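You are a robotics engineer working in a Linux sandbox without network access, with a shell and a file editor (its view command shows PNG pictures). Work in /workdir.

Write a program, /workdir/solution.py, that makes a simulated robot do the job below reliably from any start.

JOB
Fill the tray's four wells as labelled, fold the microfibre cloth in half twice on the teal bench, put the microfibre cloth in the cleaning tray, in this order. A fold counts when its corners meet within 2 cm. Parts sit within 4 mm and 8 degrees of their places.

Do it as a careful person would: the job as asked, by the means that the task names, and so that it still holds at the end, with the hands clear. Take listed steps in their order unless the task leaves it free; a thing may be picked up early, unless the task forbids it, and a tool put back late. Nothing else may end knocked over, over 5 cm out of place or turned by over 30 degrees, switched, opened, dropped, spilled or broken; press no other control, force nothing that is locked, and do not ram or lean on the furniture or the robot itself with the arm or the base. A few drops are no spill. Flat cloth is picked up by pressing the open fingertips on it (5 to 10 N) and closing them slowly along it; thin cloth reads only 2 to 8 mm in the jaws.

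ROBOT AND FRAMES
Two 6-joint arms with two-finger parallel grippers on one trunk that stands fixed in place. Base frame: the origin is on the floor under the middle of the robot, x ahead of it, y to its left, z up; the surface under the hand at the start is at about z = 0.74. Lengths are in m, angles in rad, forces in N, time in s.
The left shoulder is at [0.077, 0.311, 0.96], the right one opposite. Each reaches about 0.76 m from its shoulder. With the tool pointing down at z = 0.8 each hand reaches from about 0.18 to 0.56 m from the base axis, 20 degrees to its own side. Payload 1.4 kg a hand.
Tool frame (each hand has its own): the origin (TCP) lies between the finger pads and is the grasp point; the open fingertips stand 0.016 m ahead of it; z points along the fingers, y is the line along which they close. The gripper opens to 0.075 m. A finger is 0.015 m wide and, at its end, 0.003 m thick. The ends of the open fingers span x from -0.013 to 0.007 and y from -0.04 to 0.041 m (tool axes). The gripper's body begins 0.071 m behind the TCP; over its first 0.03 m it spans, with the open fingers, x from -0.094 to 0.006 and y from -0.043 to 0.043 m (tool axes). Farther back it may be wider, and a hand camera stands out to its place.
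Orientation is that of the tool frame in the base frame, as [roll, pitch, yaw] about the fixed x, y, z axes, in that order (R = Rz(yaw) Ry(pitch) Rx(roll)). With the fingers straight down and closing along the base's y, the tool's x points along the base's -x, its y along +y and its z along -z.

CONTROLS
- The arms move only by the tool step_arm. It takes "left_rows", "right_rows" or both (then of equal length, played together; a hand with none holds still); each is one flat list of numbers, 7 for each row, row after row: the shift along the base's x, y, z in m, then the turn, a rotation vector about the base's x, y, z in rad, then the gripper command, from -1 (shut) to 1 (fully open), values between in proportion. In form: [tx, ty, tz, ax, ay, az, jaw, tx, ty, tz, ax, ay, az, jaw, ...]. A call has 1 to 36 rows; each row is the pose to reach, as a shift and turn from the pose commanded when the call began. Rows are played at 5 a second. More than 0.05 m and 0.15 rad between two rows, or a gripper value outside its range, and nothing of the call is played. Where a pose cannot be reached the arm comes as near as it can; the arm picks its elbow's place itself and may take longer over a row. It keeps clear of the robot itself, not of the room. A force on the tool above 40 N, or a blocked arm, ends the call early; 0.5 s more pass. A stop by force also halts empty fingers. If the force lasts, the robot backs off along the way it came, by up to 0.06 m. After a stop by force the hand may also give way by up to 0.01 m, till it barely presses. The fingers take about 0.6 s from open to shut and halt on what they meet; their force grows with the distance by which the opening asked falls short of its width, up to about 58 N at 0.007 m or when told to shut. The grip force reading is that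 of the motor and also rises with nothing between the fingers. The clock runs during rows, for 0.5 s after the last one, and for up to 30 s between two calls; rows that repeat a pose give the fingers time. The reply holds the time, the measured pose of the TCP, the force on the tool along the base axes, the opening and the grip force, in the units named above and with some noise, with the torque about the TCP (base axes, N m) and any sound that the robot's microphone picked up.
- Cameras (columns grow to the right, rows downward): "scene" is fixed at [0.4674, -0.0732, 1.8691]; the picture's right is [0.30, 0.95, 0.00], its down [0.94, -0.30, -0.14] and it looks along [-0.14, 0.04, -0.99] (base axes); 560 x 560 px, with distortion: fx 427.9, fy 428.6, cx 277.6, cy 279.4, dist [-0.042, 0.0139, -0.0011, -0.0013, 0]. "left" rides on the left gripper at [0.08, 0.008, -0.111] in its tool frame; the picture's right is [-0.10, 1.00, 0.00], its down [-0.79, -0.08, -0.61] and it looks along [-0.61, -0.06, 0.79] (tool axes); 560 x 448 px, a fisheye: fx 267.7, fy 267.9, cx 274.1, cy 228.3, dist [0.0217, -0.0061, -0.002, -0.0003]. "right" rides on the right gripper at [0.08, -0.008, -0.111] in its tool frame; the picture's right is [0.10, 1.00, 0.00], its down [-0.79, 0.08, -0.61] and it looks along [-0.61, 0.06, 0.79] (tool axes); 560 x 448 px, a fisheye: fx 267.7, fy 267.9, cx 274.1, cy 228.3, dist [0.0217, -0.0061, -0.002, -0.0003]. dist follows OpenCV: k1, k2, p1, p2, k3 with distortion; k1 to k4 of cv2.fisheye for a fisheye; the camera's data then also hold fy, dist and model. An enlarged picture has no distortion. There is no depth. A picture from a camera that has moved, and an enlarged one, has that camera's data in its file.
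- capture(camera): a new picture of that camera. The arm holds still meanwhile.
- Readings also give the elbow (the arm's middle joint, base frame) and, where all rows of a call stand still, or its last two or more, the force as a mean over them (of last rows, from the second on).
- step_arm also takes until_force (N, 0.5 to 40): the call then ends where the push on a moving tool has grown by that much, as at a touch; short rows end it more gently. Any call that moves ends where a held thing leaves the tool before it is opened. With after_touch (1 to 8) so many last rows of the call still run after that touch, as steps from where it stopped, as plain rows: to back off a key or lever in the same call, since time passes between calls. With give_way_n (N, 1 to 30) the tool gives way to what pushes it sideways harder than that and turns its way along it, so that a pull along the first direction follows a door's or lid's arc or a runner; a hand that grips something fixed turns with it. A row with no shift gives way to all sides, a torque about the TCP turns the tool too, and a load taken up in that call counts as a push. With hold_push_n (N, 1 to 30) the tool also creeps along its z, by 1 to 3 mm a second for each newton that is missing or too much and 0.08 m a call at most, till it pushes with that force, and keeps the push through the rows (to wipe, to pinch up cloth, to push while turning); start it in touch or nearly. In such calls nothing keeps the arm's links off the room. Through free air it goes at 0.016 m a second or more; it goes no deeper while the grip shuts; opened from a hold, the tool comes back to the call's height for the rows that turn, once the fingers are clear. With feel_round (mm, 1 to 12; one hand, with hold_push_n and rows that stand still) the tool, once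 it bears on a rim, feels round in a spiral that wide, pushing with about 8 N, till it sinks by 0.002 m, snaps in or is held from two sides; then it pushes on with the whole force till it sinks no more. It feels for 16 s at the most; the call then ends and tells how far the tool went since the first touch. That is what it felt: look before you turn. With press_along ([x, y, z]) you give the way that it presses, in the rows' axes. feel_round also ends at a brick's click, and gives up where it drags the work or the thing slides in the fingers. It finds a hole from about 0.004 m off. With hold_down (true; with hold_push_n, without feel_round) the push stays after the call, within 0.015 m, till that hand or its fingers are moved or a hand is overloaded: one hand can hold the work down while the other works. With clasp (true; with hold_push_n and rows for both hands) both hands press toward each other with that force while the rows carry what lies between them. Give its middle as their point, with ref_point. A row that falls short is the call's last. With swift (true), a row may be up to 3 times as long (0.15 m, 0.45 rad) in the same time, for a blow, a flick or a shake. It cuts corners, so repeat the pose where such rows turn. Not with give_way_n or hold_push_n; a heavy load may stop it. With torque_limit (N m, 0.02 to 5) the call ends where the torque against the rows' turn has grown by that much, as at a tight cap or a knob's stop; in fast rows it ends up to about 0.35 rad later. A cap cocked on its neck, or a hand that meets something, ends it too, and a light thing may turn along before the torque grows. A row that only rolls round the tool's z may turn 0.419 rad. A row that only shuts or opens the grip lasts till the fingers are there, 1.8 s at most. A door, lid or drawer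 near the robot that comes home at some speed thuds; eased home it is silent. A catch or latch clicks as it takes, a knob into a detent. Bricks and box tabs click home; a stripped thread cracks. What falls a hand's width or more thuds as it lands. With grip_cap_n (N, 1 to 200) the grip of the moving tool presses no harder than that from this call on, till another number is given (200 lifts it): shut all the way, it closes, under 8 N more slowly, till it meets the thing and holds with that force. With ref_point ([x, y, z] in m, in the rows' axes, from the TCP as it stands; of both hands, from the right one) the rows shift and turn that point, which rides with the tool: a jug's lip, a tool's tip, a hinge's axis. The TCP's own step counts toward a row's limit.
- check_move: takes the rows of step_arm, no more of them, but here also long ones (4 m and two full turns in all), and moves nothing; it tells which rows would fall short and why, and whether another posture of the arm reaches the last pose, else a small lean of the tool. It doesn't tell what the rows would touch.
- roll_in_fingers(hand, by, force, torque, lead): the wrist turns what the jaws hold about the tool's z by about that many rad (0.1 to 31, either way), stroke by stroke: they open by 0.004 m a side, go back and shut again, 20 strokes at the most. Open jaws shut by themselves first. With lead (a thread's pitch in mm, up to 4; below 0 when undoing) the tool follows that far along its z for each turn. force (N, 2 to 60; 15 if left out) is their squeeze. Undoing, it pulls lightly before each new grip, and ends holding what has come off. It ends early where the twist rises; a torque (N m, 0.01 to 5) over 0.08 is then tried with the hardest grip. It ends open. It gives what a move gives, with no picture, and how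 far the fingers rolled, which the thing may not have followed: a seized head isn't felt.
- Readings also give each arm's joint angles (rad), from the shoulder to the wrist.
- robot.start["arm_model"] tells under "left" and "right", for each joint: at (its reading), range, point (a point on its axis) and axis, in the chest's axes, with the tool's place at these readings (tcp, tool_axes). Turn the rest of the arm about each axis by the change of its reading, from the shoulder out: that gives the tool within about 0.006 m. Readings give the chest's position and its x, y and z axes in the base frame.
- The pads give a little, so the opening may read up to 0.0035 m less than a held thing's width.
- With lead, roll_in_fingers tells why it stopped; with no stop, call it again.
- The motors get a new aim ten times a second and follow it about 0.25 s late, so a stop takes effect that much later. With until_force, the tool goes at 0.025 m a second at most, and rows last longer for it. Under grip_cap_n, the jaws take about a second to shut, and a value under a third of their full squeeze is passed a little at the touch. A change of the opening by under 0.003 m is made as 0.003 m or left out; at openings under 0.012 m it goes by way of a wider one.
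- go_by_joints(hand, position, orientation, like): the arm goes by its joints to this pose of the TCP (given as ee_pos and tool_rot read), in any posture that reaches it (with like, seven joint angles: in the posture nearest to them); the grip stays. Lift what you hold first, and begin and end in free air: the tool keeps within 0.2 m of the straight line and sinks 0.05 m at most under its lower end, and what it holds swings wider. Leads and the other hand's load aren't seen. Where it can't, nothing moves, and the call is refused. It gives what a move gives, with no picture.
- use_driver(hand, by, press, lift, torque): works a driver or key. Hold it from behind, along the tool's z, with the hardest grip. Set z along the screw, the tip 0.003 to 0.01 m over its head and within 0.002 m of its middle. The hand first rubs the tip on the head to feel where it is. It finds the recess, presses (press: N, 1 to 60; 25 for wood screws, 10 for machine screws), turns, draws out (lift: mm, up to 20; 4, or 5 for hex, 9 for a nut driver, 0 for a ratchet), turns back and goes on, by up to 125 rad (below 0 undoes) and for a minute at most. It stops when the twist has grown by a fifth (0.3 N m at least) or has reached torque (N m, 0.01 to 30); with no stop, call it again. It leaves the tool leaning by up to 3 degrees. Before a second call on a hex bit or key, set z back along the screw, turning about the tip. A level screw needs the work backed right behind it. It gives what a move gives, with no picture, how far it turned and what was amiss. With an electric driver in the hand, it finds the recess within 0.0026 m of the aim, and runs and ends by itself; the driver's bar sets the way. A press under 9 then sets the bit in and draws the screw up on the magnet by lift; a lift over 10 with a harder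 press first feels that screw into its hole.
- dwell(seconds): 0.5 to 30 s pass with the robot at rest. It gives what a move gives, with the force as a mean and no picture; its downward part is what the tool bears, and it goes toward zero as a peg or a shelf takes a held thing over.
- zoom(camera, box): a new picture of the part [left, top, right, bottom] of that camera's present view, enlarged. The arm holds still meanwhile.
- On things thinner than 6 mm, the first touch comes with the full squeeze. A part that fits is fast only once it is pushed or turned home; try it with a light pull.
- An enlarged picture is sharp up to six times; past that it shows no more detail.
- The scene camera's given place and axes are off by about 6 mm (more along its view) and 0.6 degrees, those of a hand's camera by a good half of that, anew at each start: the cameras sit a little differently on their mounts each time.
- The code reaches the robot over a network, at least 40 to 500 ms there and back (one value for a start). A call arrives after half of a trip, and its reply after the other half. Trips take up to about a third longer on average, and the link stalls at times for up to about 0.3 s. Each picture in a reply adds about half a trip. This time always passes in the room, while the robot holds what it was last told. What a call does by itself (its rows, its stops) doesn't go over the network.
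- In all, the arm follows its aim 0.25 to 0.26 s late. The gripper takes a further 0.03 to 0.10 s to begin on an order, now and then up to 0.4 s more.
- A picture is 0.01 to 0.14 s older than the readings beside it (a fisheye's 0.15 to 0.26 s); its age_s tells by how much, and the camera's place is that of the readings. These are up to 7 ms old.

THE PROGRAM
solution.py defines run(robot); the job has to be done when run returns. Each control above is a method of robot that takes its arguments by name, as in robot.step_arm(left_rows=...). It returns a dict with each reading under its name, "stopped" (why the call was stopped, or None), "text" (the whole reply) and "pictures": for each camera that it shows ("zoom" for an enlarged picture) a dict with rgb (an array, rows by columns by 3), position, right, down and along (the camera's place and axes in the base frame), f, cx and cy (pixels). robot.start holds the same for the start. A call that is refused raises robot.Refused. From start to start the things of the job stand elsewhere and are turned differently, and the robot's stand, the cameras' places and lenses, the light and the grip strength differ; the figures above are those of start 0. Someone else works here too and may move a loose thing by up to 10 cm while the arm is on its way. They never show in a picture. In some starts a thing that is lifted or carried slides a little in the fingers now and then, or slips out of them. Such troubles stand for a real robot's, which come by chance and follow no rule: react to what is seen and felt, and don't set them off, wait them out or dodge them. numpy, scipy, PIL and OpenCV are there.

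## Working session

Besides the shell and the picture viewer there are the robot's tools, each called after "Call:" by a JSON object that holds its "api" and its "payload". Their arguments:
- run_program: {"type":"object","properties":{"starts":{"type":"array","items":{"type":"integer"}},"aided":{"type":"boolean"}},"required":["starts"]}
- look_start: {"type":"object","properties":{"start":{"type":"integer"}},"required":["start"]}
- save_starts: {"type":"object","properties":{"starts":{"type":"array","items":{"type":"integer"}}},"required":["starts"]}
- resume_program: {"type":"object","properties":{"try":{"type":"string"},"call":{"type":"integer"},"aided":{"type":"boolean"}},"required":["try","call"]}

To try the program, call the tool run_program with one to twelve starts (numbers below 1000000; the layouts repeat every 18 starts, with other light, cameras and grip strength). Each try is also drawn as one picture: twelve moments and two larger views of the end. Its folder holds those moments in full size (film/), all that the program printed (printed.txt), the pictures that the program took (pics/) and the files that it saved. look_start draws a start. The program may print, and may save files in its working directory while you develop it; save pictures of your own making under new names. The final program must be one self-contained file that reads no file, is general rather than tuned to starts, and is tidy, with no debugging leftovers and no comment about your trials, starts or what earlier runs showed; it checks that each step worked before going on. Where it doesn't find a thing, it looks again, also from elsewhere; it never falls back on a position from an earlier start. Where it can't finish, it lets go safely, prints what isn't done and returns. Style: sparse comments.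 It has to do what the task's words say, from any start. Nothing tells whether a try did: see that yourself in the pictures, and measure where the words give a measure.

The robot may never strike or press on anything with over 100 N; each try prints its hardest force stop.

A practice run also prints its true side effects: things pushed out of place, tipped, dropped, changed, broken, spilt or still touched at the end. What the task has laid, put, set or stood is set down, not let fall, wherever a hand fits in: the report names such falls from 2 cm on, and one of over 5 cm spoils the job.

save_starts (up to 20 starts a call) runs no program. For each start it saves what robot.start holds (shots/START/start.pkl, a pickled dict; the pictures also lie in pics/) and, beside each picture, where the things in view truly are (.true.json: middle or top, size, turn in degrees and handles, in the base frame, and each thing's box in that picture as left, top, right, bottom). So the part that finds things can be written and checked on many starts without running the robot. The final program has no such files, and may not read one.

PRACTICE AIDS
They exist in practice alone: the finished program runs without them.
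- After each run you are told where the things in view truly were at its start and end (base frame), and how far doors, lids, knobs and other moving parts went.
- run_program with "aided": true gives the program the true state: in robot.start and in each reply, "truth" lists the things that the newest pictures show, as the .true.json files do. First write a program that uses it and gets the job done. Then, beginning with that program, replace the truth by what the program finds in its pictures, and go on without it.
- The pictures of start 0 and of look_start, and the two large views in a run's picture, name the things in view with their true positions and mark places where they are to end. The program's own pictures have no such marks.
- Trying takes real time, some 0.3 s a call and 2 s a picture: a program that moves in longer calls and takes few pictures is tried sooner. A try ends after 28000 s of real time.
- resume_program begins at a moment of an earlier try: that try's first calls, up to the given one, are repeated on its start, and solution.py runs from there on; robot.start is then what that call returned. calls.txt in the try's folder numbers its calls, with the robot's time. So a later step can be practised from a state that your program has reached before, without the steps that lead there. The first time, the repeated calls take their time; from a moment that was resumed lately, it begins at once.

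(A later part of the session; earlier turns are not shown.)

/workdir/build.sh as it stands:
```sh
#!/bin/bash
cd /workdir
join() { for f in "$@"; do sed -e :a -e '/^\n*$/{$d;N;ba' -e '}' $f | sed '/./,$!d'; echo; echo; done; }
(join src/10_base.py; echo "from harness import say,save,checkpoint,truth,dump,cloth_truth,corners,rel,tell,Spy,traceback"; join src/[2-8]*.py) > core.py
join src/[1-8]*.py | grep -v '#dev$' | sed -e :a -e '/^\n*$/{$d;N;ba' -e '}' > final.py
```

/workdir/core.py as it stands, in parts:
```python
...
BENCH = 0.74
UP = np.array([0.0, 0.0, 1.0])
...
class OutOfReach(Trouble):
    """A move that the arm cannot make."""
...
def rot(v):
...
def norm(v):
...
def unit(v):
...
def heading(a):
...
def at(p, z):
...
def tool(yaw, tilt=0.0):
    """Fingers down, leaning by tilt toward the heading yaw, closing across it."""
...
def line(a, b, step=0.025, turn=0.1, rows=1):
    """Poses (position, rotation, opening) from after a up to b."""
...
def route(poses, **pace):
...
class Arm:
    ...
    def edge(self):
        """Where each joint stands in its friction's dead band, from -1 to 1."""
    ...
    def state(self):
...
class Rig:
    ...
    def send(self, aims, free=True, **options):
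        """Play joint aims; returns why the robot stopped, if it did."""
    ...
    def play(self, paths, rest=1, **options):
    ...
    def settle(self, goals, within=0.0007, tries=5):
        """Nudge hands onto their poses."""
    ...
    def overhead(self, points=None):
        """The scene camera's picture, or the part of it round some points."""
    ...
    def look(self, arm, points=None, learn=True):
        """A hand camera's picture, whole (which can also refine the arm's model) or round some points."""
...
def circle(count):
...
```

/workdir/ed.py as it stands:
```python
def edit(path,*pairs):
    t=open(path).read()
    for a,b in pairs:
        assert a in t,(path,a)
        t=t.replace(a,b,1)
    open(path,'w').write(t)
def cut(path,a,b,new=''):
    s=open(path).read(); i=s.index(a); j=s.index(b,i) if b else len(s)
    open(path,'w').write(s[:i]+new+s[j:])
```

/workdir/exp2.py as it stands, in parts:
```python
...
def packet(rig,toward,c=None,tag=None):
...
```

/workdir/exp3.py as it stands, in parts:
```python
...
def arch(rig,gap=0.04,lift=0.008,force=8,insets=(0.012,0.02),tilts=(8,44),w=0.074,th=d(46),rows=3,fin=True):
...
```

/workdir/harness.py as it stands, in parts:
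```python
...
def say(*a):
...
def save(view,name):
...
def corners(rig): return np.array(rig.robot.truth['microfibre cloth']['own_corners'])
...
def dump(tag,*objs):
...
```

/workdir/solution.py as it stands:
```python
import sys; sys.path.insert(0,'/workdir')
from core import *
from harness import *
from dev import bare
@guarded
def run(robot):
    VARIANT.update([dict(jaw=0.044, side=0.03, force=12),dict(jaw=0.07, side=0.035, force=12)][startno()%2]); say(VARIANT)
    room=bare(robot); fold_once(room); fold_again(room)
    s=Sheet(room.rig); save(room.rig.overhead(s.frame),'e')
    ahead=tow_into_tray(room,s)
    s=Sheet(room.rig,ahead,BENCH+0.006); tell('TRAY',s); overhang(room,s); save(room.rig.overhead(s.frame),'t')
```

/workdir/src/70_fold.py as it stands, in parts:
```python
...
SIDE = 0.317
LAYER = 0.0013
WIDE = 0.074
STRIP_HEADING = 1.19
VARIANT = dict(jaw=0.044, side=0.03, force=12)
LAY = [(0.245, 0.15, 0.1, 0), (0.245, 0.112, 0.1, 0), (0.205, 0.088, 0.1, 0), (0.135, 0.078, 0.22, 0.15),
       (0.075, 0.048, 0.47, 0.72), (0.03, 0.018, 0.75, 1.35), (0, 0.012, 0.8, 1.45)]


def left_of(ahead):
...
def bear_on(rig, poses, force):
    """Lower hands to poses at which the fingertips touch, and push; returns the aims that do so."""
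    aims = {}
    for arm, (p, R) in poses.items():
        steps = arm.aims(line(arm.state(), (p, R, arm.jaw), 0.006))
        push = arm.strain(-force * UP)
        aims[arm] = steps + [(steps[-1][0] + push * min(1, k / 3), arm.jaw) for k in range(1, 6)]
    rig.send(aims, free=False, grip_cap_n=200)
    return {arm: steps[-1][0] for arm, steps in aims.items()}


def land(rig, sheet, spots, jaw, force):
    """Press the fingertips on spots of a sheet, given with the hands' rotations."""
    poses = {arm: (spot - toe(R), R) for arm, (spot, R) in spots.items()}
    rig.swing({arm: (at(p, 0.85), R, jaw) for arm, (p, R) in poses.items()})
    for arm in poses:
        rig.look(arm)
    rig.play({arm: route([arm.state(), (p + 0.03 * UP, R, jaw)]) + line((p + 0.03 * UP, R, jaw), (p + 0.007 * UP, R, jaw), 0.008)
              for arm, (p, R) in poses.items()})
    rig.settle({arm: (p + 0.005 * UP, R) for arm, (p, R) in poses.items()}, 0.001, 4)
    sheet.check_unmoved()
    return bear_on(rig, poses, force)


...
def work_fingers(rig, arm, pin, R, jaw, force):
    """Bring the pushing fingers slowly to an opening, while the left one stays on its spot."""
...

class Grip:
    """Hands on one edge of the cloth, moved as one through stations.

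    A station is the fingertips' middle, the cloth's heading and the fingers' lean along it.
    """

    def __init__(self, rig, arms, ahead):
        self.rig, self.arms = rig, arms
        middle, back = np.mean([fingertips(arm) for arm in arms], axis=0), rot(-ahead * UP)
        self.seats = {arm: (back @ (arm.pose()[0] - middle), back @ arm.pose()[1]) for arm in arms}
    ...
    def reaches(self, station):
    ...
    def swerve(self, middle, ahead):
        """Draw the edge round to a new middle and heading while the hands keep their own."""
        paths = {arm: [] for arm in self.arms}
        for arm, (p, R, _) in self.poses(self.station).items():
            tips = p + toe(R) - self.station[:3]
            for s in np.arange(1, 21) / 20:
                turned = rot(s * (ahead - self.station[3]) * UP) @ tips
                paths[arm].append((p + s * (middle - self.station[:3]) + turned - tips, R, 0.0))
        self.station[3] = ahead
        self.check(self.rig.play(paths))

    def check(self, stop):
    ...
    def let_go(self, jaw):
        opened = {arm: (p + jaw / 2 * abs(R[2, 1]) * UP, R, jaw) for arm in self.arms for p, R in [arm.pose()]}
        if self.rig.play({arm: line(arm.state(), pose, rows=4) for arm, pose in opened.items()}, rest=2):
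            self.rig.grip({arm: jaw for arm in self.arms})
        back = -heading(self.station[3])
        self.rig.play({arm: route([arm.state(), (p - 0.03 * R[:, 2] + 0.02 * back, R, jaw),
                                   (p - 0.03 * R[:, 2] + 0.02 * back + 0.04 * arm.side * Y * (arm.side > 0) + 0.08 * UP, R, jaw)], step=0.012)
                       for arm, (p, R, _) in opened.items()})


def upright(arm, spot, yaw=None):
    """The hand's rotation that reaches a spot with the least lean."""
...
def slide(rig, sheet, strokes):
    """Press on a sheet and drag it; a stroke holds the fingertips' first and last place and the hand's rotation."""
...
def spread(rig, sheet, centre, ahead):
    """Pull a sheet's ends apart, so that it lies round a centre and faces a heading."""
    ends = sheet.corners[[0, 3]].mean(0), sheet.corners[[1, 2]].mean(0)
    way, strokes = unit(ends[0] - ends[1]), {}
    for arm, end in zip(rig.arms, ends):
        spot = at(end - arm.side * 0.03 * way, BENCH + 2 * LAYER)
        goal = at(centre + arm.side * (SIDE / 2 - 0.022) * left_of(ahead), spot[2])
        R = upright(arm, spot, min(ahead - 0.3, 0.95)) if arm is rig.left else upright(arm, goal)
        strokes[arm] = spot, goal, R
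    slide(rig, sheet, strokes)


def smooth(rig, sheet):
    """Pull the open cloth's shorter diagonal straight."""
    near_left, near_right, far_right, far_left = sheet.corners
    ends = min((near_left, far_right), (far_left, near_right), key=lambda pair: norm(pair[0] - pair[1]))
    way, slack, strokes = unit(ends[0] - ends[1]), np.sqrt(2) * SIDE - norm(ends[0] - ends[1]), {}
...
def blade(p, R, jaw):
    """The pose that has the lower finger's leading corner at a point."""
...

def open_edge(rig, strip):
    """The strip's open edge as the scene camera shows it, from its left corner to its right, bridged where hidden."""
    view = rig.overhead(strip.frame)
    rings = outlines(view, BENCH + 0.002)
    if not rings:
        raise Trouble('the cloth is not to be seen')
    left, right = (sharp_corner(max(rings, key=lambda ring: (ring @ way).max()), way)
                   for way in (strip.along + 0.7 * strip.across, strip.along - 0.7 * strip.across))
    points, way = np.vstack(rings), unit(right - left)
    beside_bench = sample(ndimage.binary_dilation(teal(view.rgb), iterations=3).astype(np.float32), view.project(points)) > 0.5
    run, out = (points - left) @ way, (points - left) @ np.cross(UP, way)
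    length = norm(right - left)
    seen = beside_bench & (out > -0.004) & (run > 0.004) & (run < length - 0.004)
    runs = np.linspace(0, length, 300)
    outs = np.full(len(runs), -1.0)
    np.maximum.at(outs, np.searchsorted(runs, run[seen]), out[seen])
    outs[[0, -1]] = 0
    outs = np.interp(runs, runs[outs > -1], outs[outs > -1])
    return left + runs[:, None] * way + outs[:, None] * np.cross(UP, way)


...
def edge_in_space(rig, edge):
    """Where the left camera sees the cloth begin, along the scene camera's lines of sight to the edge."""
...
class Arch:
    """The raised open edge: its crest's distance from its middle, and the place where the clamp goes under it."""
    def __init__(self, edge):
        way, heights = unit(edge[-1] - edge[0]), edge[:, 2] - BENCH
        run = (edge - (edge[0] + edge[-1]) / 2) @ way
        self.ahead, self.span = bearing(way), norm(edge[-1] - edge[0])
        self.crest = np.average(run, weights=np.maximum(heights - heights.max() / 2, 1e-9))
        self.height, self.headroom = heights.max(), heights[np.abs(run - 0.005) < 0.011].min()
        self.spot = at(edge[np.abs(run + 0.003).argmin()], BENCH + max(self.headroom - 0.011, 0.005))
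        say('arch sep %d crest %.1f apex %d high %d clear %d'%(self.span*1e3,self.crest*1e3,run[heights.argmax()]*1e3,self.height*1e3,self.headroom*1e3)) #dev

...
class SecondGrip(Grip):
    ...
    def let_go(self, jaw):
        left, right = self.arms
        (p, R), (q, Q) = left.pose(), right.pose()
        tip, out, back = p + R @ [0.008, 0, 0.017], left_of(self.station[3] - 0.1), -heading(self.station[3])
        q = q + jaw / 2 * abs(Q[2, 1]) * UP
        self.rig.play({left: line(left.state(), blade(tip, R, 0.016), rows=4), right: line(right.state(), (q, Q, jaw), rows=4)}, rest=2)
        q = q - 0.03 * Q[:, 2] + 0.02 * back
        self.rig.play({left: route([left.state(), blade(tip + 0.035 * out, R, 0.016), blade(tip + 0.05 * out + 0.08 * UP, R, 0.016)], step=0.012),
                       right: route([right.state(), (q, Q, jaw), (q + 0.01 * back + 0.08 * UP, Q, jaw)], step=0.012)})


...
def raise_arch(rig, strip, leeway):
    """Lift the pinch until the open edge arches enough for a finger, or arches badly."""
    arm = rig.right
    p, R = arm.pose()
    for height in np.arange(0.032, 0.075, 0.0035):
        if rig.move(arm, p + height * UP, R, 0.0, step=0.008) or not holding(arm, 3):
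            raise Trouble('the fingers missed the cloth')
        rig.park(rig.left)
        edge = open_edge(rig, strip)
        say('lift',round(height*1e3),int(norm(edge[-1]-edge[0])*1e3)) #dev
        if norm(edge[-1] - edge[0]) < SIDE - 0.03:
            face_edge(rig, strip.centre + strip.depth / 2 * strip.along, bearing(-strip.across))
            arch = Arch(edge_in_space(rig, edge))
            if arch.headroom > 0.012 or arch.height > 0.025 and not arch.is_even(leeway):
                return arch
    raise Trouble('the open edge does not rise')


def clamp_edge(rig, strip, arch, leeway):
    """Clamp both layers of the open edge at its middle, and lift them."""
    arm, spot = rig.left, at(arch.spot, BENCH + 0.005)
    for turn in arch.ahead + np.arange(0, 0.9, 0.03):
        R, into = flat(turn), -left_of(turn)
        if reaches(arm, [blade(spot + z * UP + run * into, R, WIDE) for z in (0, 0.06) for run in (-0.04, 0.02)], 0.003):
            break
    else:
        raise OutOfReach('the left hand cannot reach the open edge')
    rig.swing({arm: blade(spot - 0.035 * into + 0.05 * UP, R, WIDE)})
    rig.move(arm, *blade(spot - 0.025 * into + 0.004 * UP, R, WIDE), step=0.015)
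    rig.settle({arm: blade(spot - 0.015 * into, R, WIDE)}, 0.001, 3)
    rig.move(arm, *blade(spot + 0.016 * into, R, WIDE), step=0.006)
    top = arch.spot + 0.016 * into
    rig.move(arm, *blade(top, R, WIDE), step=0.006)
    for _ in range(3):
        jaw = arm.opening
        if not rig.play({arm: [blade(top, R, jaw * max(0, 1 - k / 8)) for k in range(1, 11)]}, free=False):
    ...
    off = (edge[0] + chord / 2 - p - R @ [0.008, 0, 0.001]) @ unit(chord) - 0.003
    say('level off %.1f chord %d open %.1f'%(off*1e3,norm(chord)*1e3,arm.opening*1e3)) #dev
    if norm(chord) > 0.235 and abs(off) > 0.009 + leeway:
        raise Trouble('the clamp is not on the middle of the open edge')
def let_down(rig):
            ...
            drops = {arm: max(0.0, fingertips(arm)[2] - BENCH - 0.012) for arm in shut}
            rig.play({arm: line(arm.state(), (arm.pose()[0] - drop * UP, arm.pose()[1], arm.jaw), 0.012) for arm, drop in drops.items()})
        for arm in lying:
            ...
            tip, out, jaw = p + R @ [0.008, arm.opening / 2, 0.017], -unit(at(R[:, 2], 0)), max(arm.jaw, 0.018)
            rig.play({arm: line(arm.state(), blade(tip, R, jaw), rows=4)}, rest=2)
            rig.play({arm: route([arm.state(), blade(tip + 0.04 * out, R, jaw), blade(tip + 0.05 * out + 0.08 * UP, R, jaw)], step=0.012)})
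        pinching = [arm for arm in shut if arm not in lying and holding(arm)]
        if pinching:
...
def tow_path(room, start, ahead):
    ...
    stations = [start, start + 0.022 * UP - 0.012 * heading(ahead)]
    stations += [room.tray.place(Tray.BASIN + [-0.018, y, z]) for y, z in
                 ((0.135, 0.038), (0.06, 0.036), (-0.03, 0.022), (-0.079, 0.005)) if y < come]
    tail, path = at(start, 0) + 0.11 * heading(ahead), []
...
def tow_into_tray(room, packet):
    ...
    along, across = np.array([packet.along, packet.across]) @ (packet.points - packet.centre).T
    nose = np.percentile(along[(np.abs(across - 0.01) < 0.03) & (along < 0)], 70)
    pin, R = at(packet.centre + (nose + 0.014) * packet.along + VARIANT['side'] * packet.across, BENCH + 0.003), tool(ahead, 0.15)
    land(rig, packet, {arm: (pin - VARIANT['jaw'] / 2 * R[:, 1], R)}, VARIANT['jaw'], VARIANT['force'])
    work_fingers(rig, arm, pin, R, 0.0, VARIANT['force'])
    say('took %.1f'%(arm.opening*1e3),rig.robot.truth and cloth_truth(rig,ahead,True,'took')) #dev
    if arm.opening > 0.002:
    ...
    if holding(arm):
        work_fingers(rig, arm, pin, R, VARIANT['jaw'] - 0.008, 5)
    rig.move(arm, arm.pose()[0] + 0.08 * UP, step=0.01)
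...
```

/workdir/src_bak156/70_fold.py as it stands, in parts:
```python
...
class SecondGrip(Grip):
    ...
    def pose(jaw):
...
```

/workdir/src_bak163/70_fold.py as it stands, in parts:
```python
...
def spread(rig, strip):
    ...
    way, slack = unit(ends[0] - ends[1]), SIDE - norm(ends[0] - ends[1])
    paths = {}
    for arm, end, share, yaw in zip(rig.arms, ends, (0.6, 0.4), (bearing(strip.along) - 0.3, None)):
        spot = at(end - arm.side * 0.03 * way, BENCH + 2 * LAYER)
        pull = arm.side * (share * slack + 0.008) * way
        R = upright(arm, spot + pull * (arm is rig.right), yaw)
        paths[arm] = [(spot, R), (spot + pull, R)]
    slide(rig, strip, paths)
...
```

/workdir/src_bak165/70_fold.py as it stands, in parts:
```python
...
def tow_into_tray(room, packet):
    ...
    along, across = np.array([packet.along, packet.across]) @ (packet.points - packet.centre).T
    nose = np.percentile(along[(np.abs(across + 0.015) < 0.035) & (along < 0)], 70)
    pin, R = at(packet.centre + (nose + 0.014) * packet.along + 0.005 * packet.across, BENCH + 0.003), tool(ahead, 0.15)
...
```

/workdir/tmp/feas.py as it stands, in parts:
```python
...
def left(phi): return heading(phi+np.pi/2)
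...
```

```bash
cd /workdir; for d in runs/170_*; do echo "# $d"; grep -vE "CHECKP|^lift|^sheet|^packet" $d/dev.txt | cut -c1-170; done; python mont.py tmp/m.png 6 0.45 runs/170_*/e.png runs/170_*/t.png
```

```text
# runs/170_start340
{'jaw': 0.044, 'side': 0.03, 'force': 12}
   [40 step_arm t=61.3] ['heard: thud']
   [42 step_arm t=68.8] ['heard: thud']
   [44 step_arm t=75.9] ['heard: thud, thud, thud']
pinched 3.5 2.9
strip [471.  76.] [140. 315.  67.  45.] folds 1 max 318 pairs  3  3 along [ 0 -1  2 -1] across [ 160 -158 -159  157] up [1 1 3 3] mid [498 140]
AGAIN the cloth is no longer where it was 
strip [475.  81.] [144. 310.  66.  45.] folds 1 max 308 pairs  7  6 along [-2 -3  3  2] across [ 155 -153 -151  149] up [1 1 1 2] mid [505 146]
pinched 4.4 aim 0.0
arch sep 273 crest 8.7 apex 9 high 22 clear 9
arch sep 272 crest 5.2 apex 7 high 27 clear 18
AGAIN the open edge does not arch evenly 
strip [470.  61.] [144. 287.  65.  42.] folds 1 max 314 pairs  9  4 along [-3 -2  3  2] across [ 159 -156 -154  151] up [1 1 1 2] mid [498 125]
strip [470.  67.] [142. 309.  66.  44.] folds 1 max 318 pairs  8  5 along [-2 -3  1  4] across [ 160 -158 -156  154] up [1 1 2 2] mid [500 133]
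pinched 5.1 aim -2.1
arch sep 283 crest 2.6 apex 4 high 36 clear 31
level off -0.2 chord 268 open 2.4
hang [[-37, 23, 32, -42], [27, 40, 41, 34], [-151, -124, -120, -135]] [15. 42. 46. 31.]
strip [374.  80.] [137. 158. 104.  23.] folds 2 max 38 pairs 23  8 along [  7 -14  -7  14] across [ -2  -7 -10  20] up [1 1 1 1] mid [434 159]
took 4.4 max 38 pairs 23 10 along [  3   8   8 -19] across [  5 -14  -4  13] up [1 1 1 1] mid [432 160]
TRAY [ 394. -275.] [160. 136.  86.  23.] folds 2 max 30 pairs 22 20 along [  8  12  -5 -14] across [  2 -10   1   6] up [ 5  7 10  5] mid [ 330 -198]
extent [-90. -99.] [54. 78.]
# runs/170_start341
{'jaw': 0.07, 'side': 0.035, 'force': 12}
   [43 step_arm t=56.3] ['heard: thud']
   [45 step_arm t=63.7] ['heard: thud, thud']
   [47 step_arm t=69.6] ["left hand out of reach, approached as far as the arm can: row 4 (row 4: the arm would meet the robot's body; short by 0.019 m and 0.0 rad)"]
pinched 2.6 2.6
strip [477.  83.] [139. 315.  64.  46.] folds 1 max 318 pairs 12  2 along [  1   6   4 -11] across [ 159 -157 -159  157] up [1 1 2 3] mid [505 143]
   [88 step_arm t=185.5] ['left hand out of reach, approached as far as the arm can: row 6 (row 6: joint 4 at its end (1 is at the shoulder); short by 0.011 m and 0.0 rad
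pinched 2.9 aim 0.0
arch sep 285 crest 6.8 apex 5 high 35 clear 31
level off -6.5 chord 273 open 2.6
hang [[-12, 34, 38, -16], [37, 32, 28, 6], [-150, -112, -96, -153]] [ 4. 42. 58.  1.]
   [125 step_arm t=260.1] ['heard: thud, thud']
AGAIN the left hand cannot reach [0.33 0.12 0.76] 
strip [387.  56.] [162. 150.  89.  26.] folds 2 max 25 pairs 25  9 along [  7   5   5 -18] across [-5 -2  7  1] up [1 3 5 1] mid [464 130]
took 2.0 max 31 pairs 26 18 along [  7   5 -13   1] across [  6   4   9 -19] up [1 4 5 1] mid [458 125]
TRAY [380.  58.] [147. 159. -11.  25.] folds 2 max 29 pairs 26 15 along [  7   4 -11   0] across [  7   4   8 -19] up [1 4 4 1] mid [463 125]
extent [-120.  233.] [ 59. 409.]
# runs/170_start342
{'jaw': 0.044, 'side': 0.03, 'force': 12}
   [39 step_arm t=54.0] ['heard: thud, thud, thud, thud']
   [41 step_arm t=61.8] ['heard: thud']
pinched 3.3 2.9
   [64 step_arm t=121.9] ['left hand out of reach, approached as far as the arm can: row 1 (row 1: the arm would meet the other arm; short by 0.025 m and 0.052 rad)']
strip [466.  45.] [143. 309.  69.  45.] folds 1 max 319 pairs  3  3 along [ 1 -1  2 -2] across [ 160 -158 -160  158] up [1 1 3 3] mid [491 110]
AGAIN the cloth is no longer where it was 
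strip [475.  48.] [143. 310.  68.  45.] folds 1 max 316 pairs  3  3 along [ 0 -1  1  0] across [ 159 -156 -158  156] up [1 1 3 3] mid [502 112]
AGAIN the cloth is no longer where it was 
strip [484.  50.] [144. 309.  66.  45.] folds 1 max 313 pairs  5  2 along [ 0 -1  0  1] across [ 158 -155 -156  153] up [1 1 3 3] mid [513 114]
AGAIN the cloth is no longer where it was 
strip [499.  50.] [144. 310.  64.  45.] folds 1 max 314 pairs  5  3 along [ 0 -1  1  0] across [ 159 -156 -156  153] up [1 1 3 3] mid [532 113]
AGAIN the cloth is no longer where it was 
strip [512.  51.] [144. 310.  62.  45.] folds 1 max 316 pairs  5  3 along [ 0 -2  1  1] across [ 160 -156 -157  154] up [1 1 3 3] mid [547 112]
AGAIN the cloth is no longer where it was 
strip [517.  55.] [143. 311.  59.  45.] folds 1 max 310 pairs  7  3 along [-2 -2  0  3] across [ 156 -153 -154  151] up [1 1 3 2] mid [554 114]
strip [499.  47.] [145. 315.  58.  46.] folds 1 max 319 pairs  7  2 along [-1 -2  0  3] across [ 161 -158 -158  156] up [1 1 3 2] mid [535 107]
   [169 step_arm t=332.7] ['stopped in row 3 (left hand): the held thing left the tool; the commanded pose is now the measured one']
AGAIN the cloth is no longer where it was 
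strip [505.  51.] [143. 312.  57.  45.] folds 1 max 313 pairs  7  3 along [ 0 -2 -1  4] across [ 157 -153 -156  152] up [1 1 3 2] mid [544 110]
AGAIN the cloth is no longer where it was 
strip [515.  46.] [143. 315.  54.  46.] folds 1 max 317 pairs  8  3 along [ 0 -3 -1  4] across [ 160 -155 -157  153] up [1 1 3 2] mid [557 103]
strip [501.  43.] [143. 320.  58.  46.] folds 1 max 321 pairs  8  3 along [ 0 -3 -1  4] across [ 162 -157 -160  155] up [1 1 3 2] mid [540 103]
pinched 3.7 aim 0.0
arch sep 283 crest -21.3 apex -21 high 29 clear 3
AGAIN the open edge does not arch evenly 
   [248 step_arm t=507.5] ["right hand out of reach, approached as far as the arm can: row 1 (row 1: the arm can't take that pose from this posture; short by 0.0 m and 0.
strip [490.  19.] [142. 285.  53.  42.] folds 1 max 318 pairs  8  6 along [-3  0  0  3] across [ 159 -153 -159  153] up [1 1 3 2] mid [529  75]
AGAIN the cloth is no longer where it was 
strip [501.  26.] [144. 296.  57.  43.] folds 1 max 317 pairs  8  6 along [-2 -1  0  3] across [ 159 -153 -159  153] up [1 1 3 2] mid [536  86]
AGAIN the cloth is no longer where it was 
strip [522.  35.] [141. 318.  67.  46.] folds 1 max 323 pairs  8  5 along [-1 -1 -2  4] across [ 162 -156 -162  155] up [1 1 2 2] mid [551 101]
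AGAIN the cloth is no longer where it was 
strip [567.  36.] [141. 319.  80.  46.] folds 1 max 323 pairs  9  5 along [-1 -1 -2  4] across [ 162 -156 -161  155] up [1 1 2 2] mid [579 107]
AGAIN the right hand cannot reach [0.69 0.01 0.85] 
strip [567.  36.] [141. 319.  80.  46.] folds 1 max 323 pairs  9  5 along [-1 -1 -2  4] across [ 162 -156 -161  155] up [1 1 2 2] mid [579 107]
AGAIN the left hand cannot reach [0.58 0.08 0.85] 
strip [567.  35.] [141. 319.  80.  46.] folds 1 max 323 pairs  9  5 along [-1 -1 -3  5] across [ 162 -156 -161  155] up [1 1 2 2] mid [579 107]
AGAIN the right hand cannot reach [0.69 0.01 0.85] 
strip [567.  36.] [141. 319.  80.  46.] folds 1 max 323 pairs  9  5 along [-1 -1 -3  5] across [ 162 -156 -161  155] up [1 1 2 2] mid [579 107]
AGAIN the right hand cannot reach [0.69 0.01 0.85] 
strip [567.  35.] [141. 319.  80.  46.] folds 1 max 323 pairs  9  5 along [-1 -1 -2  4] across [ 162 -156 -161  155] up [1 1 2 2] mid [579 107]
AGAIN the right hand cannot reach [0.69 0.01 0.85] 
strip [567.  35.] [141. 319.  80.  46.] folds 1 max 323 pairs  9  5 along [-1 -1 -3  5] across [ 162 -156 -161  155] up [1 1 2 2] mid [579 107]
AGAIN the right hand cannot reach [0.69 0.01 0.85] 
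strip [567.  35.] [141. 319.  80.  46.] folds 1 max 323 pairs  9  5 along [-1 -1 -3  5] across [ 162 -156 -161  155] up [1 1 2 2] mid [579 107]
AGAIN the left hand cannot reach [0.58 0.08 0.85] 
strip [567.  36.] [141. 319.  80.  46.] folds 1 max 323 pairs  9  5 along [-1 -1 -2  4] across [ 162 -156 -161  155] up [1 1 2 2] mid [579 107]
AGAIN the right hand cannot reach [0.69 0.01 0.85] 
strip [567.  36.] [141. 319.  80.  46.] folds 1 max 323 pairs  9  5 along [-1 -1 -2  4] across [ 162 -156 -161  155] up [1 1 2 2] mid [579 107]
AGAIN the right hand cannot reach [0.69 0.01 0.85] 
strip [567.  36.] [141. 319.  80.  46.] folds 1 max 323 pairs  9  5 along [-1 -1 -2  4] across [ 162 -156 -161  155] up [1 1 2 2] mid [579 107]
AGAIN the right hand cannot reach [0.69 0.01 0.85] 
strip [567.  35.] [141. 319.  80.  46.] folds 1 max 323 pairs  9  5 along [-1 -1 -3  5] across [ 162 -156 -161  155] up [1 1 2 2] mid [579 107]
AGAIN the right hand cannot reach [0.69 0.01 0.85] 
strip [567.  35.] [141. 319.  80.  46.] folds 1 max 323 pairs  9  5 along [-1 -1 -2  5] across [ 162 -156 -161  155] up [1 1 2 2] mid [579 107]
AGAIN the left hand cannot reach [0.58 0.08 0.85] 
strip [567.  36.] [141. 319.  80.  46.] folds 1 max 323 pairs  9  5 along [-1 -1 -2  4] across [ 162 -156 -161  155] up [1 1 2 2] mid [579 107]
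AGAIN the right hand cannot reach [0.69 0.01 0.85] 
strip [567.  35.] [141. 319.  80.  46.] folds 1 max 323 pairs  9  5 along [-1 -1 -2  5] across [ 162 -156 -161  155] up [1 1 2 2] mid [579 107]
AGAIN the right hand cannot reach [0.69 0.01 0.85] 
strip [567.  36.] [141. 319.  80.  46.] folds 1 max 323 pairs  9  5 along [-1 -1 -2  4] across [ 162 -156 -161  155] up [1 1 2 2] mid [579 107]
AGAIN the right hand cannot reach [0.69 0.01 0.85] 
strip [567.  36.] [141. 319.  80.  46.] folds 1 max 323 pairs  9  5 along [-1 -1 -2  4] across [ 162 -156 -161  155] up [1 1 2 2] mid [579 107]
AGAIN the right hand cannot reach [0.69 0.01 0.85] 
strip [567.  35.] [141. 319.  80.  46.] folds 1 max 323 pairs  9  5 along [-1 -1 -3  5] across [ 162 -156 -161  155] up [1 1 2 2] mid [579 107]
Traceback (most recent call last):
  File "/workdir/harness.py", line 52, in run
    try: f(robot)
         ~^^^^^^^
  File "solution.py", line 8, in run
    room=bare(robot); fold_once(room); fold_again(room)
                                       ~~~~~~~~~~^^^^^^
  File "/workdir/core.py", line 2259, in fold_again
    raise Trouble('the second fold does not come about')
core.Trouble: the second fold does not come about

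# runs/170_start343
{'jaw': 0.07, 'side': 0.035, 'force': 12}
   [38 step_arm t=48.0] ['heard: thud, thud']
   [40 step_arm t=54.5] ['heard: thud, thud']
   [42 step_arm t=60.9] ['heard: thud, thud']
pinched 3.0 3.5
strip [472.  75.] [141. 316.  67.  46.] folds 1 max 318 pairs  3  2 along [-1  1  1 -1] across [ 160 -158 -159  157] up [1 1 3 3] mid [500 138]
pinched 6.5 aim 0.0
arch sep 281 crest 3.2 apex 2 high 37 clear 29
level off -0.2 chord 272 open 2.7
hang [[-12, 21, 52, -27], [16, 32, 35, 24], [-159, -127, -115, -145]] [ 1. 33. 45. 15.]
   [131 step_arm t=260.4] ["left hand out of reach, approached as far as the arm can: row 24 (row 24: the arm would meet the robot's body; short by 0.004 m and 0.0 rad)"]
strip [375.  72.] [141. 162. 102.  24.] folds 2 max 38 pairs 38  5 along [-8 -5  0 13] across [-10  -7  -5  22] up [1 2 3 1] mid [435 159]
took 4.7 max 39 pairs 39 19 along [ 14  10  -4 -20] across [-9 -7  6 10] up [1 3 1 1] mid [419 163]
TRAY [ 397. -279.] [158. 121.  98.  21.] folds 2 max 31 pairs 31 25 along [ 12  10  -7 -16] across [-5 -3  3  5] up [ 5  6 24 16] mid [ 316 -219]
extent [-104. -102.] [46. 71.]
# runs/170_start344
{'jaw': 0.044, 'side': 0.03, 'force': 12}
   [38 step_arm t=46.1] ['stopped in row 5 (left hand): the force on the tool passed its limit at 40 N (the readings are from after the stop); the commanded pose is now t
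   [40 step_arm t=52.8] ['heard: thud, thud, thud']
   [55 step_arm t=79.1] ['stopped in row 8 (right hand): the held thing left the tool; the commanded pose is now the measured one']
pinched 3.6 2.8
AGAIN the right hand cannot reach [ 0.56 -0.08  0.79] 
strip [470.  44.] [141. 316.  69.  46.] folds 1 max 319 pairs  3  2 along [-1  1  1 -2] across [ 160 -158 -159  157] up [1 1 3 3] mid [496 110]
pinched 4.2 aim 0.0
arch sep 284 crest -1.1 apex -1 high 30 clear 20
level off 0.4 chord 264 open 2.5
hang [[6, 19, 44, -24], [26, 27, 27, 22], [-152, -131, -115, -145]] [ 7. 28. 44. 14.]
strip [379.  72.] [140. 159.  96.  23.] folds 2 max 11 pairs 11  5 along [ 0  1  2 -2] across [-4 -4  1  7] up [2 4 5 1] mid [446 147]
took 2.8 max 11 pairs 11  9 along [ 6  4 -4 -6] across [ 0 -1  4 -3] up [2 4 6 1] mid [444 148]
TRAY [ 298. -303.] [165. 133.  89.  23.] folds 2 max 33 pairs  6  9 along [ 15  -9 -18  11] across [ 2 -2  1 -2] up [ 7  8 10  5] mid [ 229 -234]
extent [-86. -72.] [58. 97.]
# runs/170_start345
{'jaw': 0.07, 'side': 0.035, 'force': 12}
   [39 step_arm t=55.2] ['heard: thud, thud']
   [41 step_arm t=63.7] ['heard: thud, thud, thud, thud']
   [45 step_arm t=80.4] ['heard: thud, thud']
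   [73 step_arm t=137.7] ['stopped in row 15 (left hand): the held thing left the tool; the commanded pose is now the measured one']
pinched 3.1 3.4
strip [472.  46.] [137. 318.  66.  45.] folds 1 max 318 pairs  4  3 along [-1  3  3 -4] across [ 160 -157 -159  156] up [1 1 3 3] mid [500 108]
pinched 4.4 aim 0.0
arch sep 280 crest 6.3 apex 3 high 32 clear 28
level off 1.3 chord 266 open 2.6
hang [[-10, 24, 48, -29], [27, 32, 25, 21], [-149, -126, -124, -139]] [ 6. 29. 31. 16.]
strip [387.  66.] [137. 165.  94.  23.] folds 2 max 33 pairs 13  3 along [ 7 -4 -7  3] across [  6 -12 -13  19] up [2 1 2 1] mid [451 147]
took 7.0 max 26 pairs 14  7 along [ -1  11   6 -15] across [ 6 -6  0  0] up [2 3 5 1] mid [442 154]
TRAY [ 443. -344.] [151. 120.  91.  20.] folds 2 max 27 pairs 24 16 along [-1  8 -2 -5] across [  8   1   8 -16] up [ 7  8 19  5] mid [ 371 -278]
extent [-103. -108.] [52. 53.]
```

View /workdir/tmp/m.png

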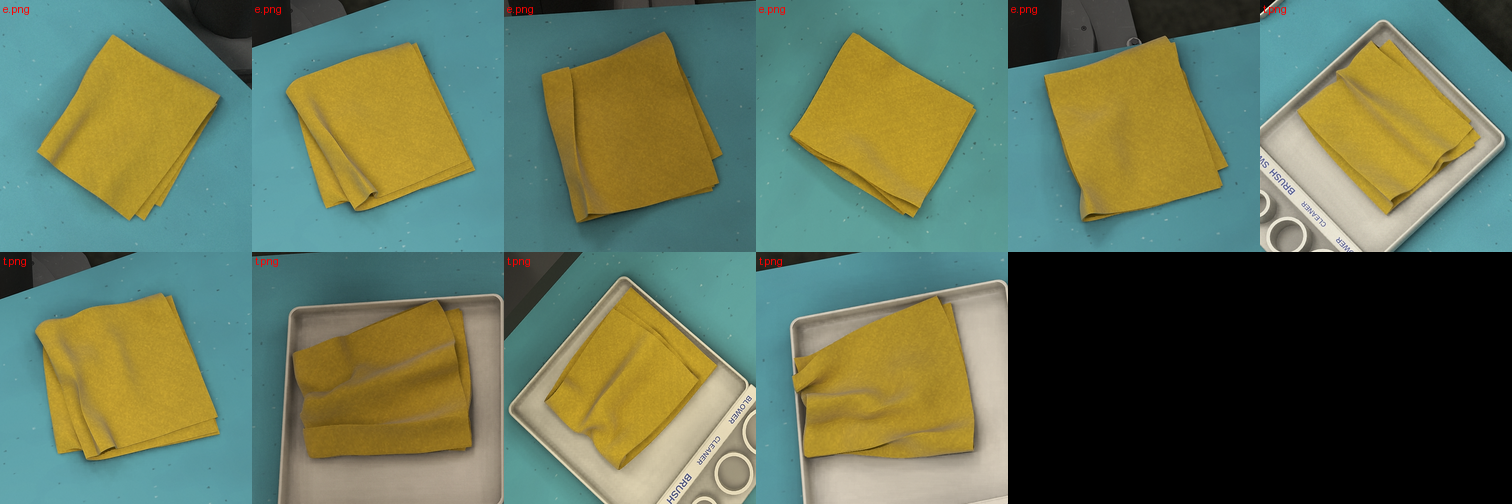

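```bash
cd /workdir && sed -n '64,112p' runs/170_start342/calls.txt | cut -c1-30 | tr '\n' ';'; echo; ls runs/170_start342/pics | grep png | awk -F_ '$1>=60 && $1<=135' | tr '\n' ' '; sed -n '/^class Arm/,/^class Rig/p' src/30_arm.py | sed -n '/def aims/,$p'
```

```text
64 121.9 s step_arm;65 123.6 s step_arm;66 127.3 s step_arm;67 129.3 s step_arm;68 134.6 s step_arm;69 140.0 s step_arm;70 140.2 s capture;71 140.4 s zoom;72 140.8 s capture;73 141.1 s zoom;74 145.7 s step_arm;75 150.0 s step_arm;76 150.2 s capture;77 152.5 s step_arm;78 153.6 s step_arm;79 154.7 s step_arm;80 155.8 s step_arm;81 156.8 s step_arm;82 157.0 s zoom;83 160.1 s step_arm;84 164.6 s step_arm;85 168.9 s step_arm;86 169.1 s capture;87 169.4 s zoom;88 174.0 s step_arm;89 178.3 s step_arm;90 178.5 s capture;91 180.8 s step_arm;92 181.9 s step_arm;93 183.1 s step_arm;94 184.2 s step_arm;95 185.3 s step_arm;96 185.5 s zoom;97 188.5 s step_arm;98 193.0 s step_arm;99 197.3 s step_arm;100 197.5 s capture;101 197.8 s zoom;102 202.5 s step_arm;103 206.8 s step_arm;104 207.0 s capture;105 209.3 s step_arm;106 210.3 s step_arm;107 211.4 s step_arm;108 212.5 s step_arm;109 213.6 s step_arm;110 213.8 s zoom;111 216.9 s step_arm;112 221.5 s step_arm;
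062_left.png 063_right.png 070_zoom.png 089_scene.png 090_zoom.png 091_scene.png 092_zoom.png 096_left.png 102_zoom.png 108_scene.png 109_zoom.png 113_left.png 119_zoom.png 124_scene.png 125_zoom.png 128_left.png 135_zoom.png     def aims(self, path):
        """Joint aims for a path: each joint is led by its friction."""
        q, led, way, out = self.q, self.q, self.edge(), []
        for p, R, jaw in path:
            target = self.joints(p, R, q)
            if target is None:
                raise OutOfReach(f'the {self.name} hand cannot reach {np.round(p, 2)}')
            moves = np.abs(target - led) > 0.0015
            way, led = np.where(moves, np.sign(target - led), way), np.where(moves, target, led)
            aim = target + self.droop + way * (self.friction - self.errors[12:18])
            out.append((np.clip(aim, self.chain.limits[:, 0] + 0.002, self.chain.limits[:, 1] - 0.002), jaw))
            q = target
        return out

    def nudge(self, p, R):
        """The aim for a small correction, by the joints that make it most surely."""
        now, turned, J = self.model(self.q, self.terms())
        weights = np.array([1.0, 1.0, 0.5, 0.05, 0.05, 0.05])
        miss, J = np.r_[p - now, rotvec(R @ turned.T)] * weights, J[:, :6] * weights[:, None]
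        edge, options = self.edge(), []
        for chosen in np.ndindex(2, 2, 2, 2, 2, 2):
            moving, step = np.array(chosen, bool), np.zeros(6)
            A = J[:, moving]
            step[moving] = np.linalg.solve(A.T @ A + 1e-4 * np.eye(A.shape[1]), A.T @ miss)
            doubt = moving * norm(J.T) * (JERK + 0.03 * self.friction * (1 - edge * np.sign(step)))
            options.append((norm(np.r_[miss - J @ step, doubt]), step))
        step = min(options, key=lambda option: option[0])[1]
        slack = np.sign(step) - edge * (step != 0)
        return self.aim + step + slack * (0.95 * self.friction - self.errors[12:18])


def finger_shift(view, mount):
    """Shift and roll of the camera's seat that put the open fingertips where they are seen."""
    p, R = mount
    centre = FINGER_APEX * [1, 0, 1]
    across = np.array([0.0, 1.0, 0.0])
    sight = unit((centre - p) * [1, 0, 1])
    back = np.cross(across, sight)
    back *= -np.sign(back[2])
    view.p, view.R = p, R
    span, found = np.arange(-0.012, 0.012, 0.0001), []
    grey = cv2.GaussianBlur(view.rgb.astype(np.float32).mean(2), (0, 0), 0.6)
    for side in (-1, 1):
        grid = centre + (side * FINGER_APEX[1] + span)[None, :, None] * across + span[:, None, None] * back
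        patch = sample(grey, view.project(grid))
        dark, light = np.percentile(patch[-30:], 10), np.median(patch[:120])
        labels = ndimage.label(patch < (dark + light) / 2)[0]
        finger = labels == np.bincount(labels[-1], minlength=2)[1:].argmax() + 1
        rows = np.nonzero(finger.sum(1) >= 10)[0]
        if light < 1.5 * dark + 8 or len(rows) < 50 or rows[0] < 30:
            return None
        y, x = np.nonzero(finger[rows[0]:rows[0] + 30])
        if not 700 < len(x) < 1500:
            return None
        found.append([side * FINGER_APEX[1] + span[0] + 0.0001 * x.mean(), span[0] + 0.0001 * (rows[0] + y.mean())])
    (y0, h0), (y1, h1) = found
    scale = 2 * FINGER_APEX[1] / (y1 - y0)
    seen = centre + (y0 + y1) / 2 * across + ((h0 + h1) / 2 - 0.0017) * back
    roll = rot(np.cross(unit((y1 - y0) * across + (h1 - h0) * back), across))
    return np.r_[centre - scale * roll @ (seen - p) - p, rotvec(roll)]


class Rig:
```

View /workdir/runs/170_start342/film.png

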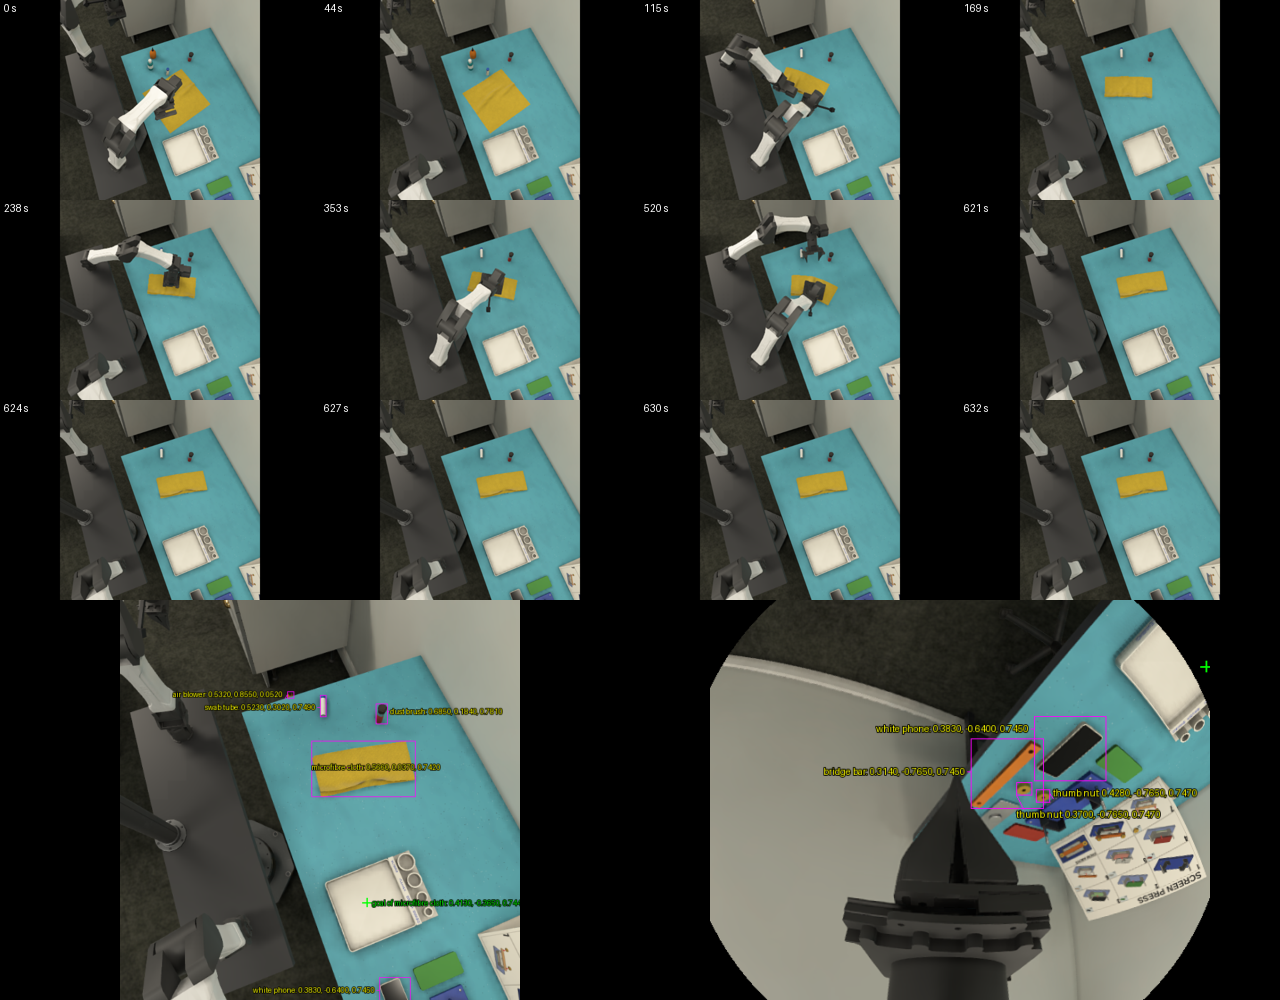

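```bash
cd /workdir && python - <<'E'
from ed import *
edit('src/70_fold.py',
("VARIANT = dict(jaw=0.044, side=0.03, force=12)\n","VARIANT = dict(top=0.007)\n"),
("""LAY = [(0.245, 0.15, 0.1, 0), (0.245, 0.112, 0.1, 0), (0.205, 0.088, 0.1, 0), (0.135, 0.078, 0.22, 0.15),
       (0.075, 0.048, 0.47, 0.72), (0.03, 0.018, 0.75, 1.35), (0, 0.012, 0.8, 1.45)]
""",""),
("""           LAY]
""","""           ((0.245, 0.15, 0.1, 0), (0.245, 0.112, 0.1, 0), (0.16, 0.088, 0.2, 0.1), (0.09, 0.055, 0.45, 0.7),
            (0.04, 0.018, 0.75, 1.35), (0, 0.012, 0.8, 1.45))]
"""),
("""    rig.play({arm: route([arm.state(), (p + 0.03 * UP, R, jaw)]) + line((p + 0.03 * UP, R, jaw), (p + 0.007 * UP, R, jaw), 0.008)
              for arm, (p, R) in poses.items()})
    rig.settle({arm: (p + 0.005 * UP, R) for arm, (p, R) in poses.items()}, 0.001, 4)
""","""    rig.play({arm: route([arm.state(), (p + 0.035 * UP, R, jaw)]) + line((p + 0.035 * UP, R, jaw), (p + 0.014 * UP, R, jaw), 0.008)
              for arm, (p, R) in poses.items()})
    say('land',*[np.round((arm.pose()[0]-p)*1e3) for arm,(p,R) in poses.items()]) #dev
    rig.settle({arm: (p + 0.011 * UP, R) for arm, (p, R) in poses.items()}, 0.0012, 3)
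"""),
("""    rig.send(aims, free=False, grip_cap_n=200)
""","""    rig.send(aims, free=False, grip_cap_n=200)
    say('bore',*[np.round((arm.pose()[0]-p)*1e3) for arm,(p,R) in poses.items()]) #dev
"""),
("""class Grip:
""",'''def eased(arm, path):
    """A path with the hand turned as little as its reach needs."""
    nudges = [np.zeros(3)] + [size * way for size in (0.04, 0.08, 0.14) for way in np.vstack([np.eye(3), -np.eye(3)])[::-1]]
    turn, poses = np.eye(3), []
    for p, R, jaw in path:
        turn = next((rot(n) @ turn for n in nudges if reaches(arm, [(p, rot(n) @ turn @ R, jaw)], 0)), turn)
        poses.append((p, turn @ R, jaw))
    return poses


def follow(rig, paths, rest=1):
    return rig.play({arm: eased(arm, path) for arm, path in paths.items()}, rest=rest)


class Grip:
'''),
("""        if self.rig.play({arm: line(arm.state(), pose, rows=4) for arm, pose in opened.items()}, rest=2):""",
"""        if follow(self.rig, {arm: line(arm.state(), pose, rows=4) for arm, pose in opened.items()}, rest=2):"""),
("""        back = -heading(self.station[3])
        self.rig.play({arm: route([arm.state(), (p - 0.03 * R[:, 2] + 0.02 * back, R, jaw),
                                   (p - 0.03 * R[:, 2] + 0.02 * back + 0.04 * arm.side * Y * (arm.side > 0) + 0.08 * UP, R, jaw)], step=0.012)
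                       for arm, (p, R, _) in opened.items()})
""","""        paths = {}
        for arm, (p, R, _) in opened.items():
            clear = p - 0.03 * R[:, 2] - 0.02 * heading(self.station[3])
            paths[arm] = route([arm.state(), (clear, R, jaw), (clear + [0, 0.04 * (arm.side > 0), 0.08], R, jaw)], step=0.012)
        follow(self.rig, paths)
"""),
("""        self.check(self.rig.play(paths))
""","""        self.check(follow(self.rig, paths))
"""),
("""        self.rig.play({left: line(left.state(), blade(tip, R, 0.016), rows=4), right: line(right.state(), (q, Q, jaw), rows=4)}, rest=2)
        q = q - 0.03 * Q[:, 2] + 0.02 * back
        self.rig.play({left: route([left.state(), blade(tip + 0.035 * out, R, 0.016), blade(tip + 0.05 * out + 0.08 * UP, R, 0.016)], step=0.012),
                       right: route([right.state(), (q, Q, jaw), (q + 0.01 * back + 0.08 * UP, Q, jaw)], step=0.012)})
""","""        follow(self.rig, {left: line(left.state(), blade(tip, R, 0.016), rows=4),
                          right: line(right.state(), (q, Q, jaw), rows=4)}, rest=2)
        q = q - 0.03 * Q[:, 2] + 0.02 * back
        follow(self.rig, {left: unthread(left, tip, out),
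                          right: route([right.state(), (q, Q, jaw), (q + 0.01 * back + 0.08 * UP, Q, jaw)], step=0.012)})
"""),
("""def open_edge(rig, strip):""",'''def unthread(arm, tip, out):
    """The way that draws the lower finger out from under the cloth."""
    _, R, jaw = start = arm.state()
    return route([start, blade(tip + 0.035 * out, R, jaw), blade(tip + 0.05 * out + 0.08 * UP, R, jaw)], step=0.012)


def open_edge(rig, strip):'''),
("""            rig.play({arm: line(arm.state(), (arm.pose()[0] - drop * UP, arm.pose()[1], arm.jaw), 0.012) for arm, drop in drops.items()})""",
"""            follow(rig, {arm: line(arm.state(), (arm.pose()[0] - drop * UP, arm.pose()[1], arm.jaw), 0.012)
                         for arm, drop in drops.items()})"""),
("""            rig.play({arm: line(arm.state(), blade(tip, R, jaw), rows=4)}, rest=2)
            rig.play({arm: route([arm.state(), blade(tip + 0.04 * out, R, jaw), blade(tip + 0.05 * out + 0.08 * UP, R, jaw)], step=0.012)})
""","""            follow(rig, {arm: line(arm.state(), blade(tip, R, jaw), rows=4)}, rest=2)
            follow(rig, {arm: unthread(arm, tip, out)})
"""),
("""    for arm, end in zip(rig.arms, ends):
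        spot = at(end - arm.side * 0.03 * way, BENCH + 2 * LAYER)
        goal = at(centre + arm.side * (SIDE / 2 - 0.022) * left_of(ahead), spot[2])
        R = upright(arm, spot, min(ahead - 0.3, 0.95)) if arm is rig.left else upright(arm, goal)
        strokes[arm] = spot, goal, R
    slide(rig, sheet, strokes)
""","""    for arm, end in zip(rig.arms, ends):
        for inset in np.arange(0.03, 0.14, 0.015):
            spot = at(end - arm.side * inset * way, BENCH + 2 * LAYER)
            goal = at(centre + arm.side * (SIDE / 2 + 0.008 - inset) * left_of(ahead), spot[2])
            R = upright(arm, max(spot, goal, key=lambda p: norm(p - arm.shoulder)), min(ahead - 0.3, 0.95) if arm is rig.left else None)
            if reaches(arm, [(p + h * UP, R, 0) for p in (spot, goal) for h in (0.015, 0.11)], 0.01):
                strokes[arm] = spot, goal, R
                break
    if not strokes:
        raise OutOfReach('no hand reaches the cloth')
    slide(rig, sheet, strokes)
"""),
("BENCH + max(self.headroom - 0.011, 0.005))","BENCH + np.clip(self.headroom - 0.011, 0.005, VARIANT['top']))"),
("""    say('level off %.1f chord %d open %.1f'%(off*1e3,norm(chord)*1e3,arm.opening*1e3)) #dev
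""","""    say('level off %.1f chord %d open %.1f'%(off*1e3,norm(chord)*1e3,arm.opening*1e3),rig.robot.truth and np.round((corners(rig)[[3,0,2,1]]-p-R@[0.008,0,0.001])@unit(chord)*1e3)) #dev
    if rig.robot.truth: v=rig.overhead(edge[0]+0.05*circle(4)); save(v,'lv'); dump('level',v,edge); save(rig.look(arm,p+0.035*np.vstack([np.eye(3),-np.eye(3)])),'cl') #dev
"""),
("""            arch = Arch(edge_in_space(rig, edge))
""","""            arch = Arch(edge_in_space(rig, edge))
            if rig.robot.truth: say('  true',np.round((corners(rig)[[3,0,2,1]]-arch.spot)@heading(arch.ahead)*1e3)) #dev
"""),
("""    pin, R = at(packet.centre + (nose + 0.014) * packet.along + VARIANT['side'] * packet.across, BENCH + 0.003), tool(ahead, 0.15)
    land(rig, packet, {arm: (pin - VARIANT['jaw'] / 2 * R[:, 1], R)}, VARIANT['jaw'], VARIANT['force'])
    work_fingers(rig, arm, pin, R, 0.0, VARIANT['force'])
""","""    side = across[along < nose + 0.03].min()
    pin = at(packet.centre + (nose + 0.014) * packet.along + (side + WIDE - 0.005) * packet.across, BENCH + 0.003)
    R = rot(0.05 * packet.along) @ tool(ahead, 0.15)
    land(rig, packet, {arm: (pin - WIDE / 2 * R[:, 1], R)}, WIDE, 9)
    work_fingers(rig, arm, pin, R, 0.0, 9)
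"""),
("(np.abs(across - 0.01) < 0.03)","(np.abs(across + 0.015) < 0.035)"),
("work_fingers(rig, arm, pin, R, VARIANT['jaw'] - 0.008, 5)","work_fingers(rig, arm, pin, R, 0.06, 5)"),
("""[-0.018, y, z]) for y, z in
                 ((0.135, 0.038), (0.06, 0.036), (-0.03, 0.022), (-0.079, 0.005)) if y < come]""",
"""[x, y, z]) for x, y, z in
                 ((-0.015, 0.135, 0.036), (-0.015, 0.06, 0.033), (-0.002, -0.03, 0.02), (0.008, -0.079, 0.005)) if y < come]"""),
)
E
./build.sh; sed -i '/VARIANT.update/d' solution.py; python -c "import core"
```

```text
(no output)
```

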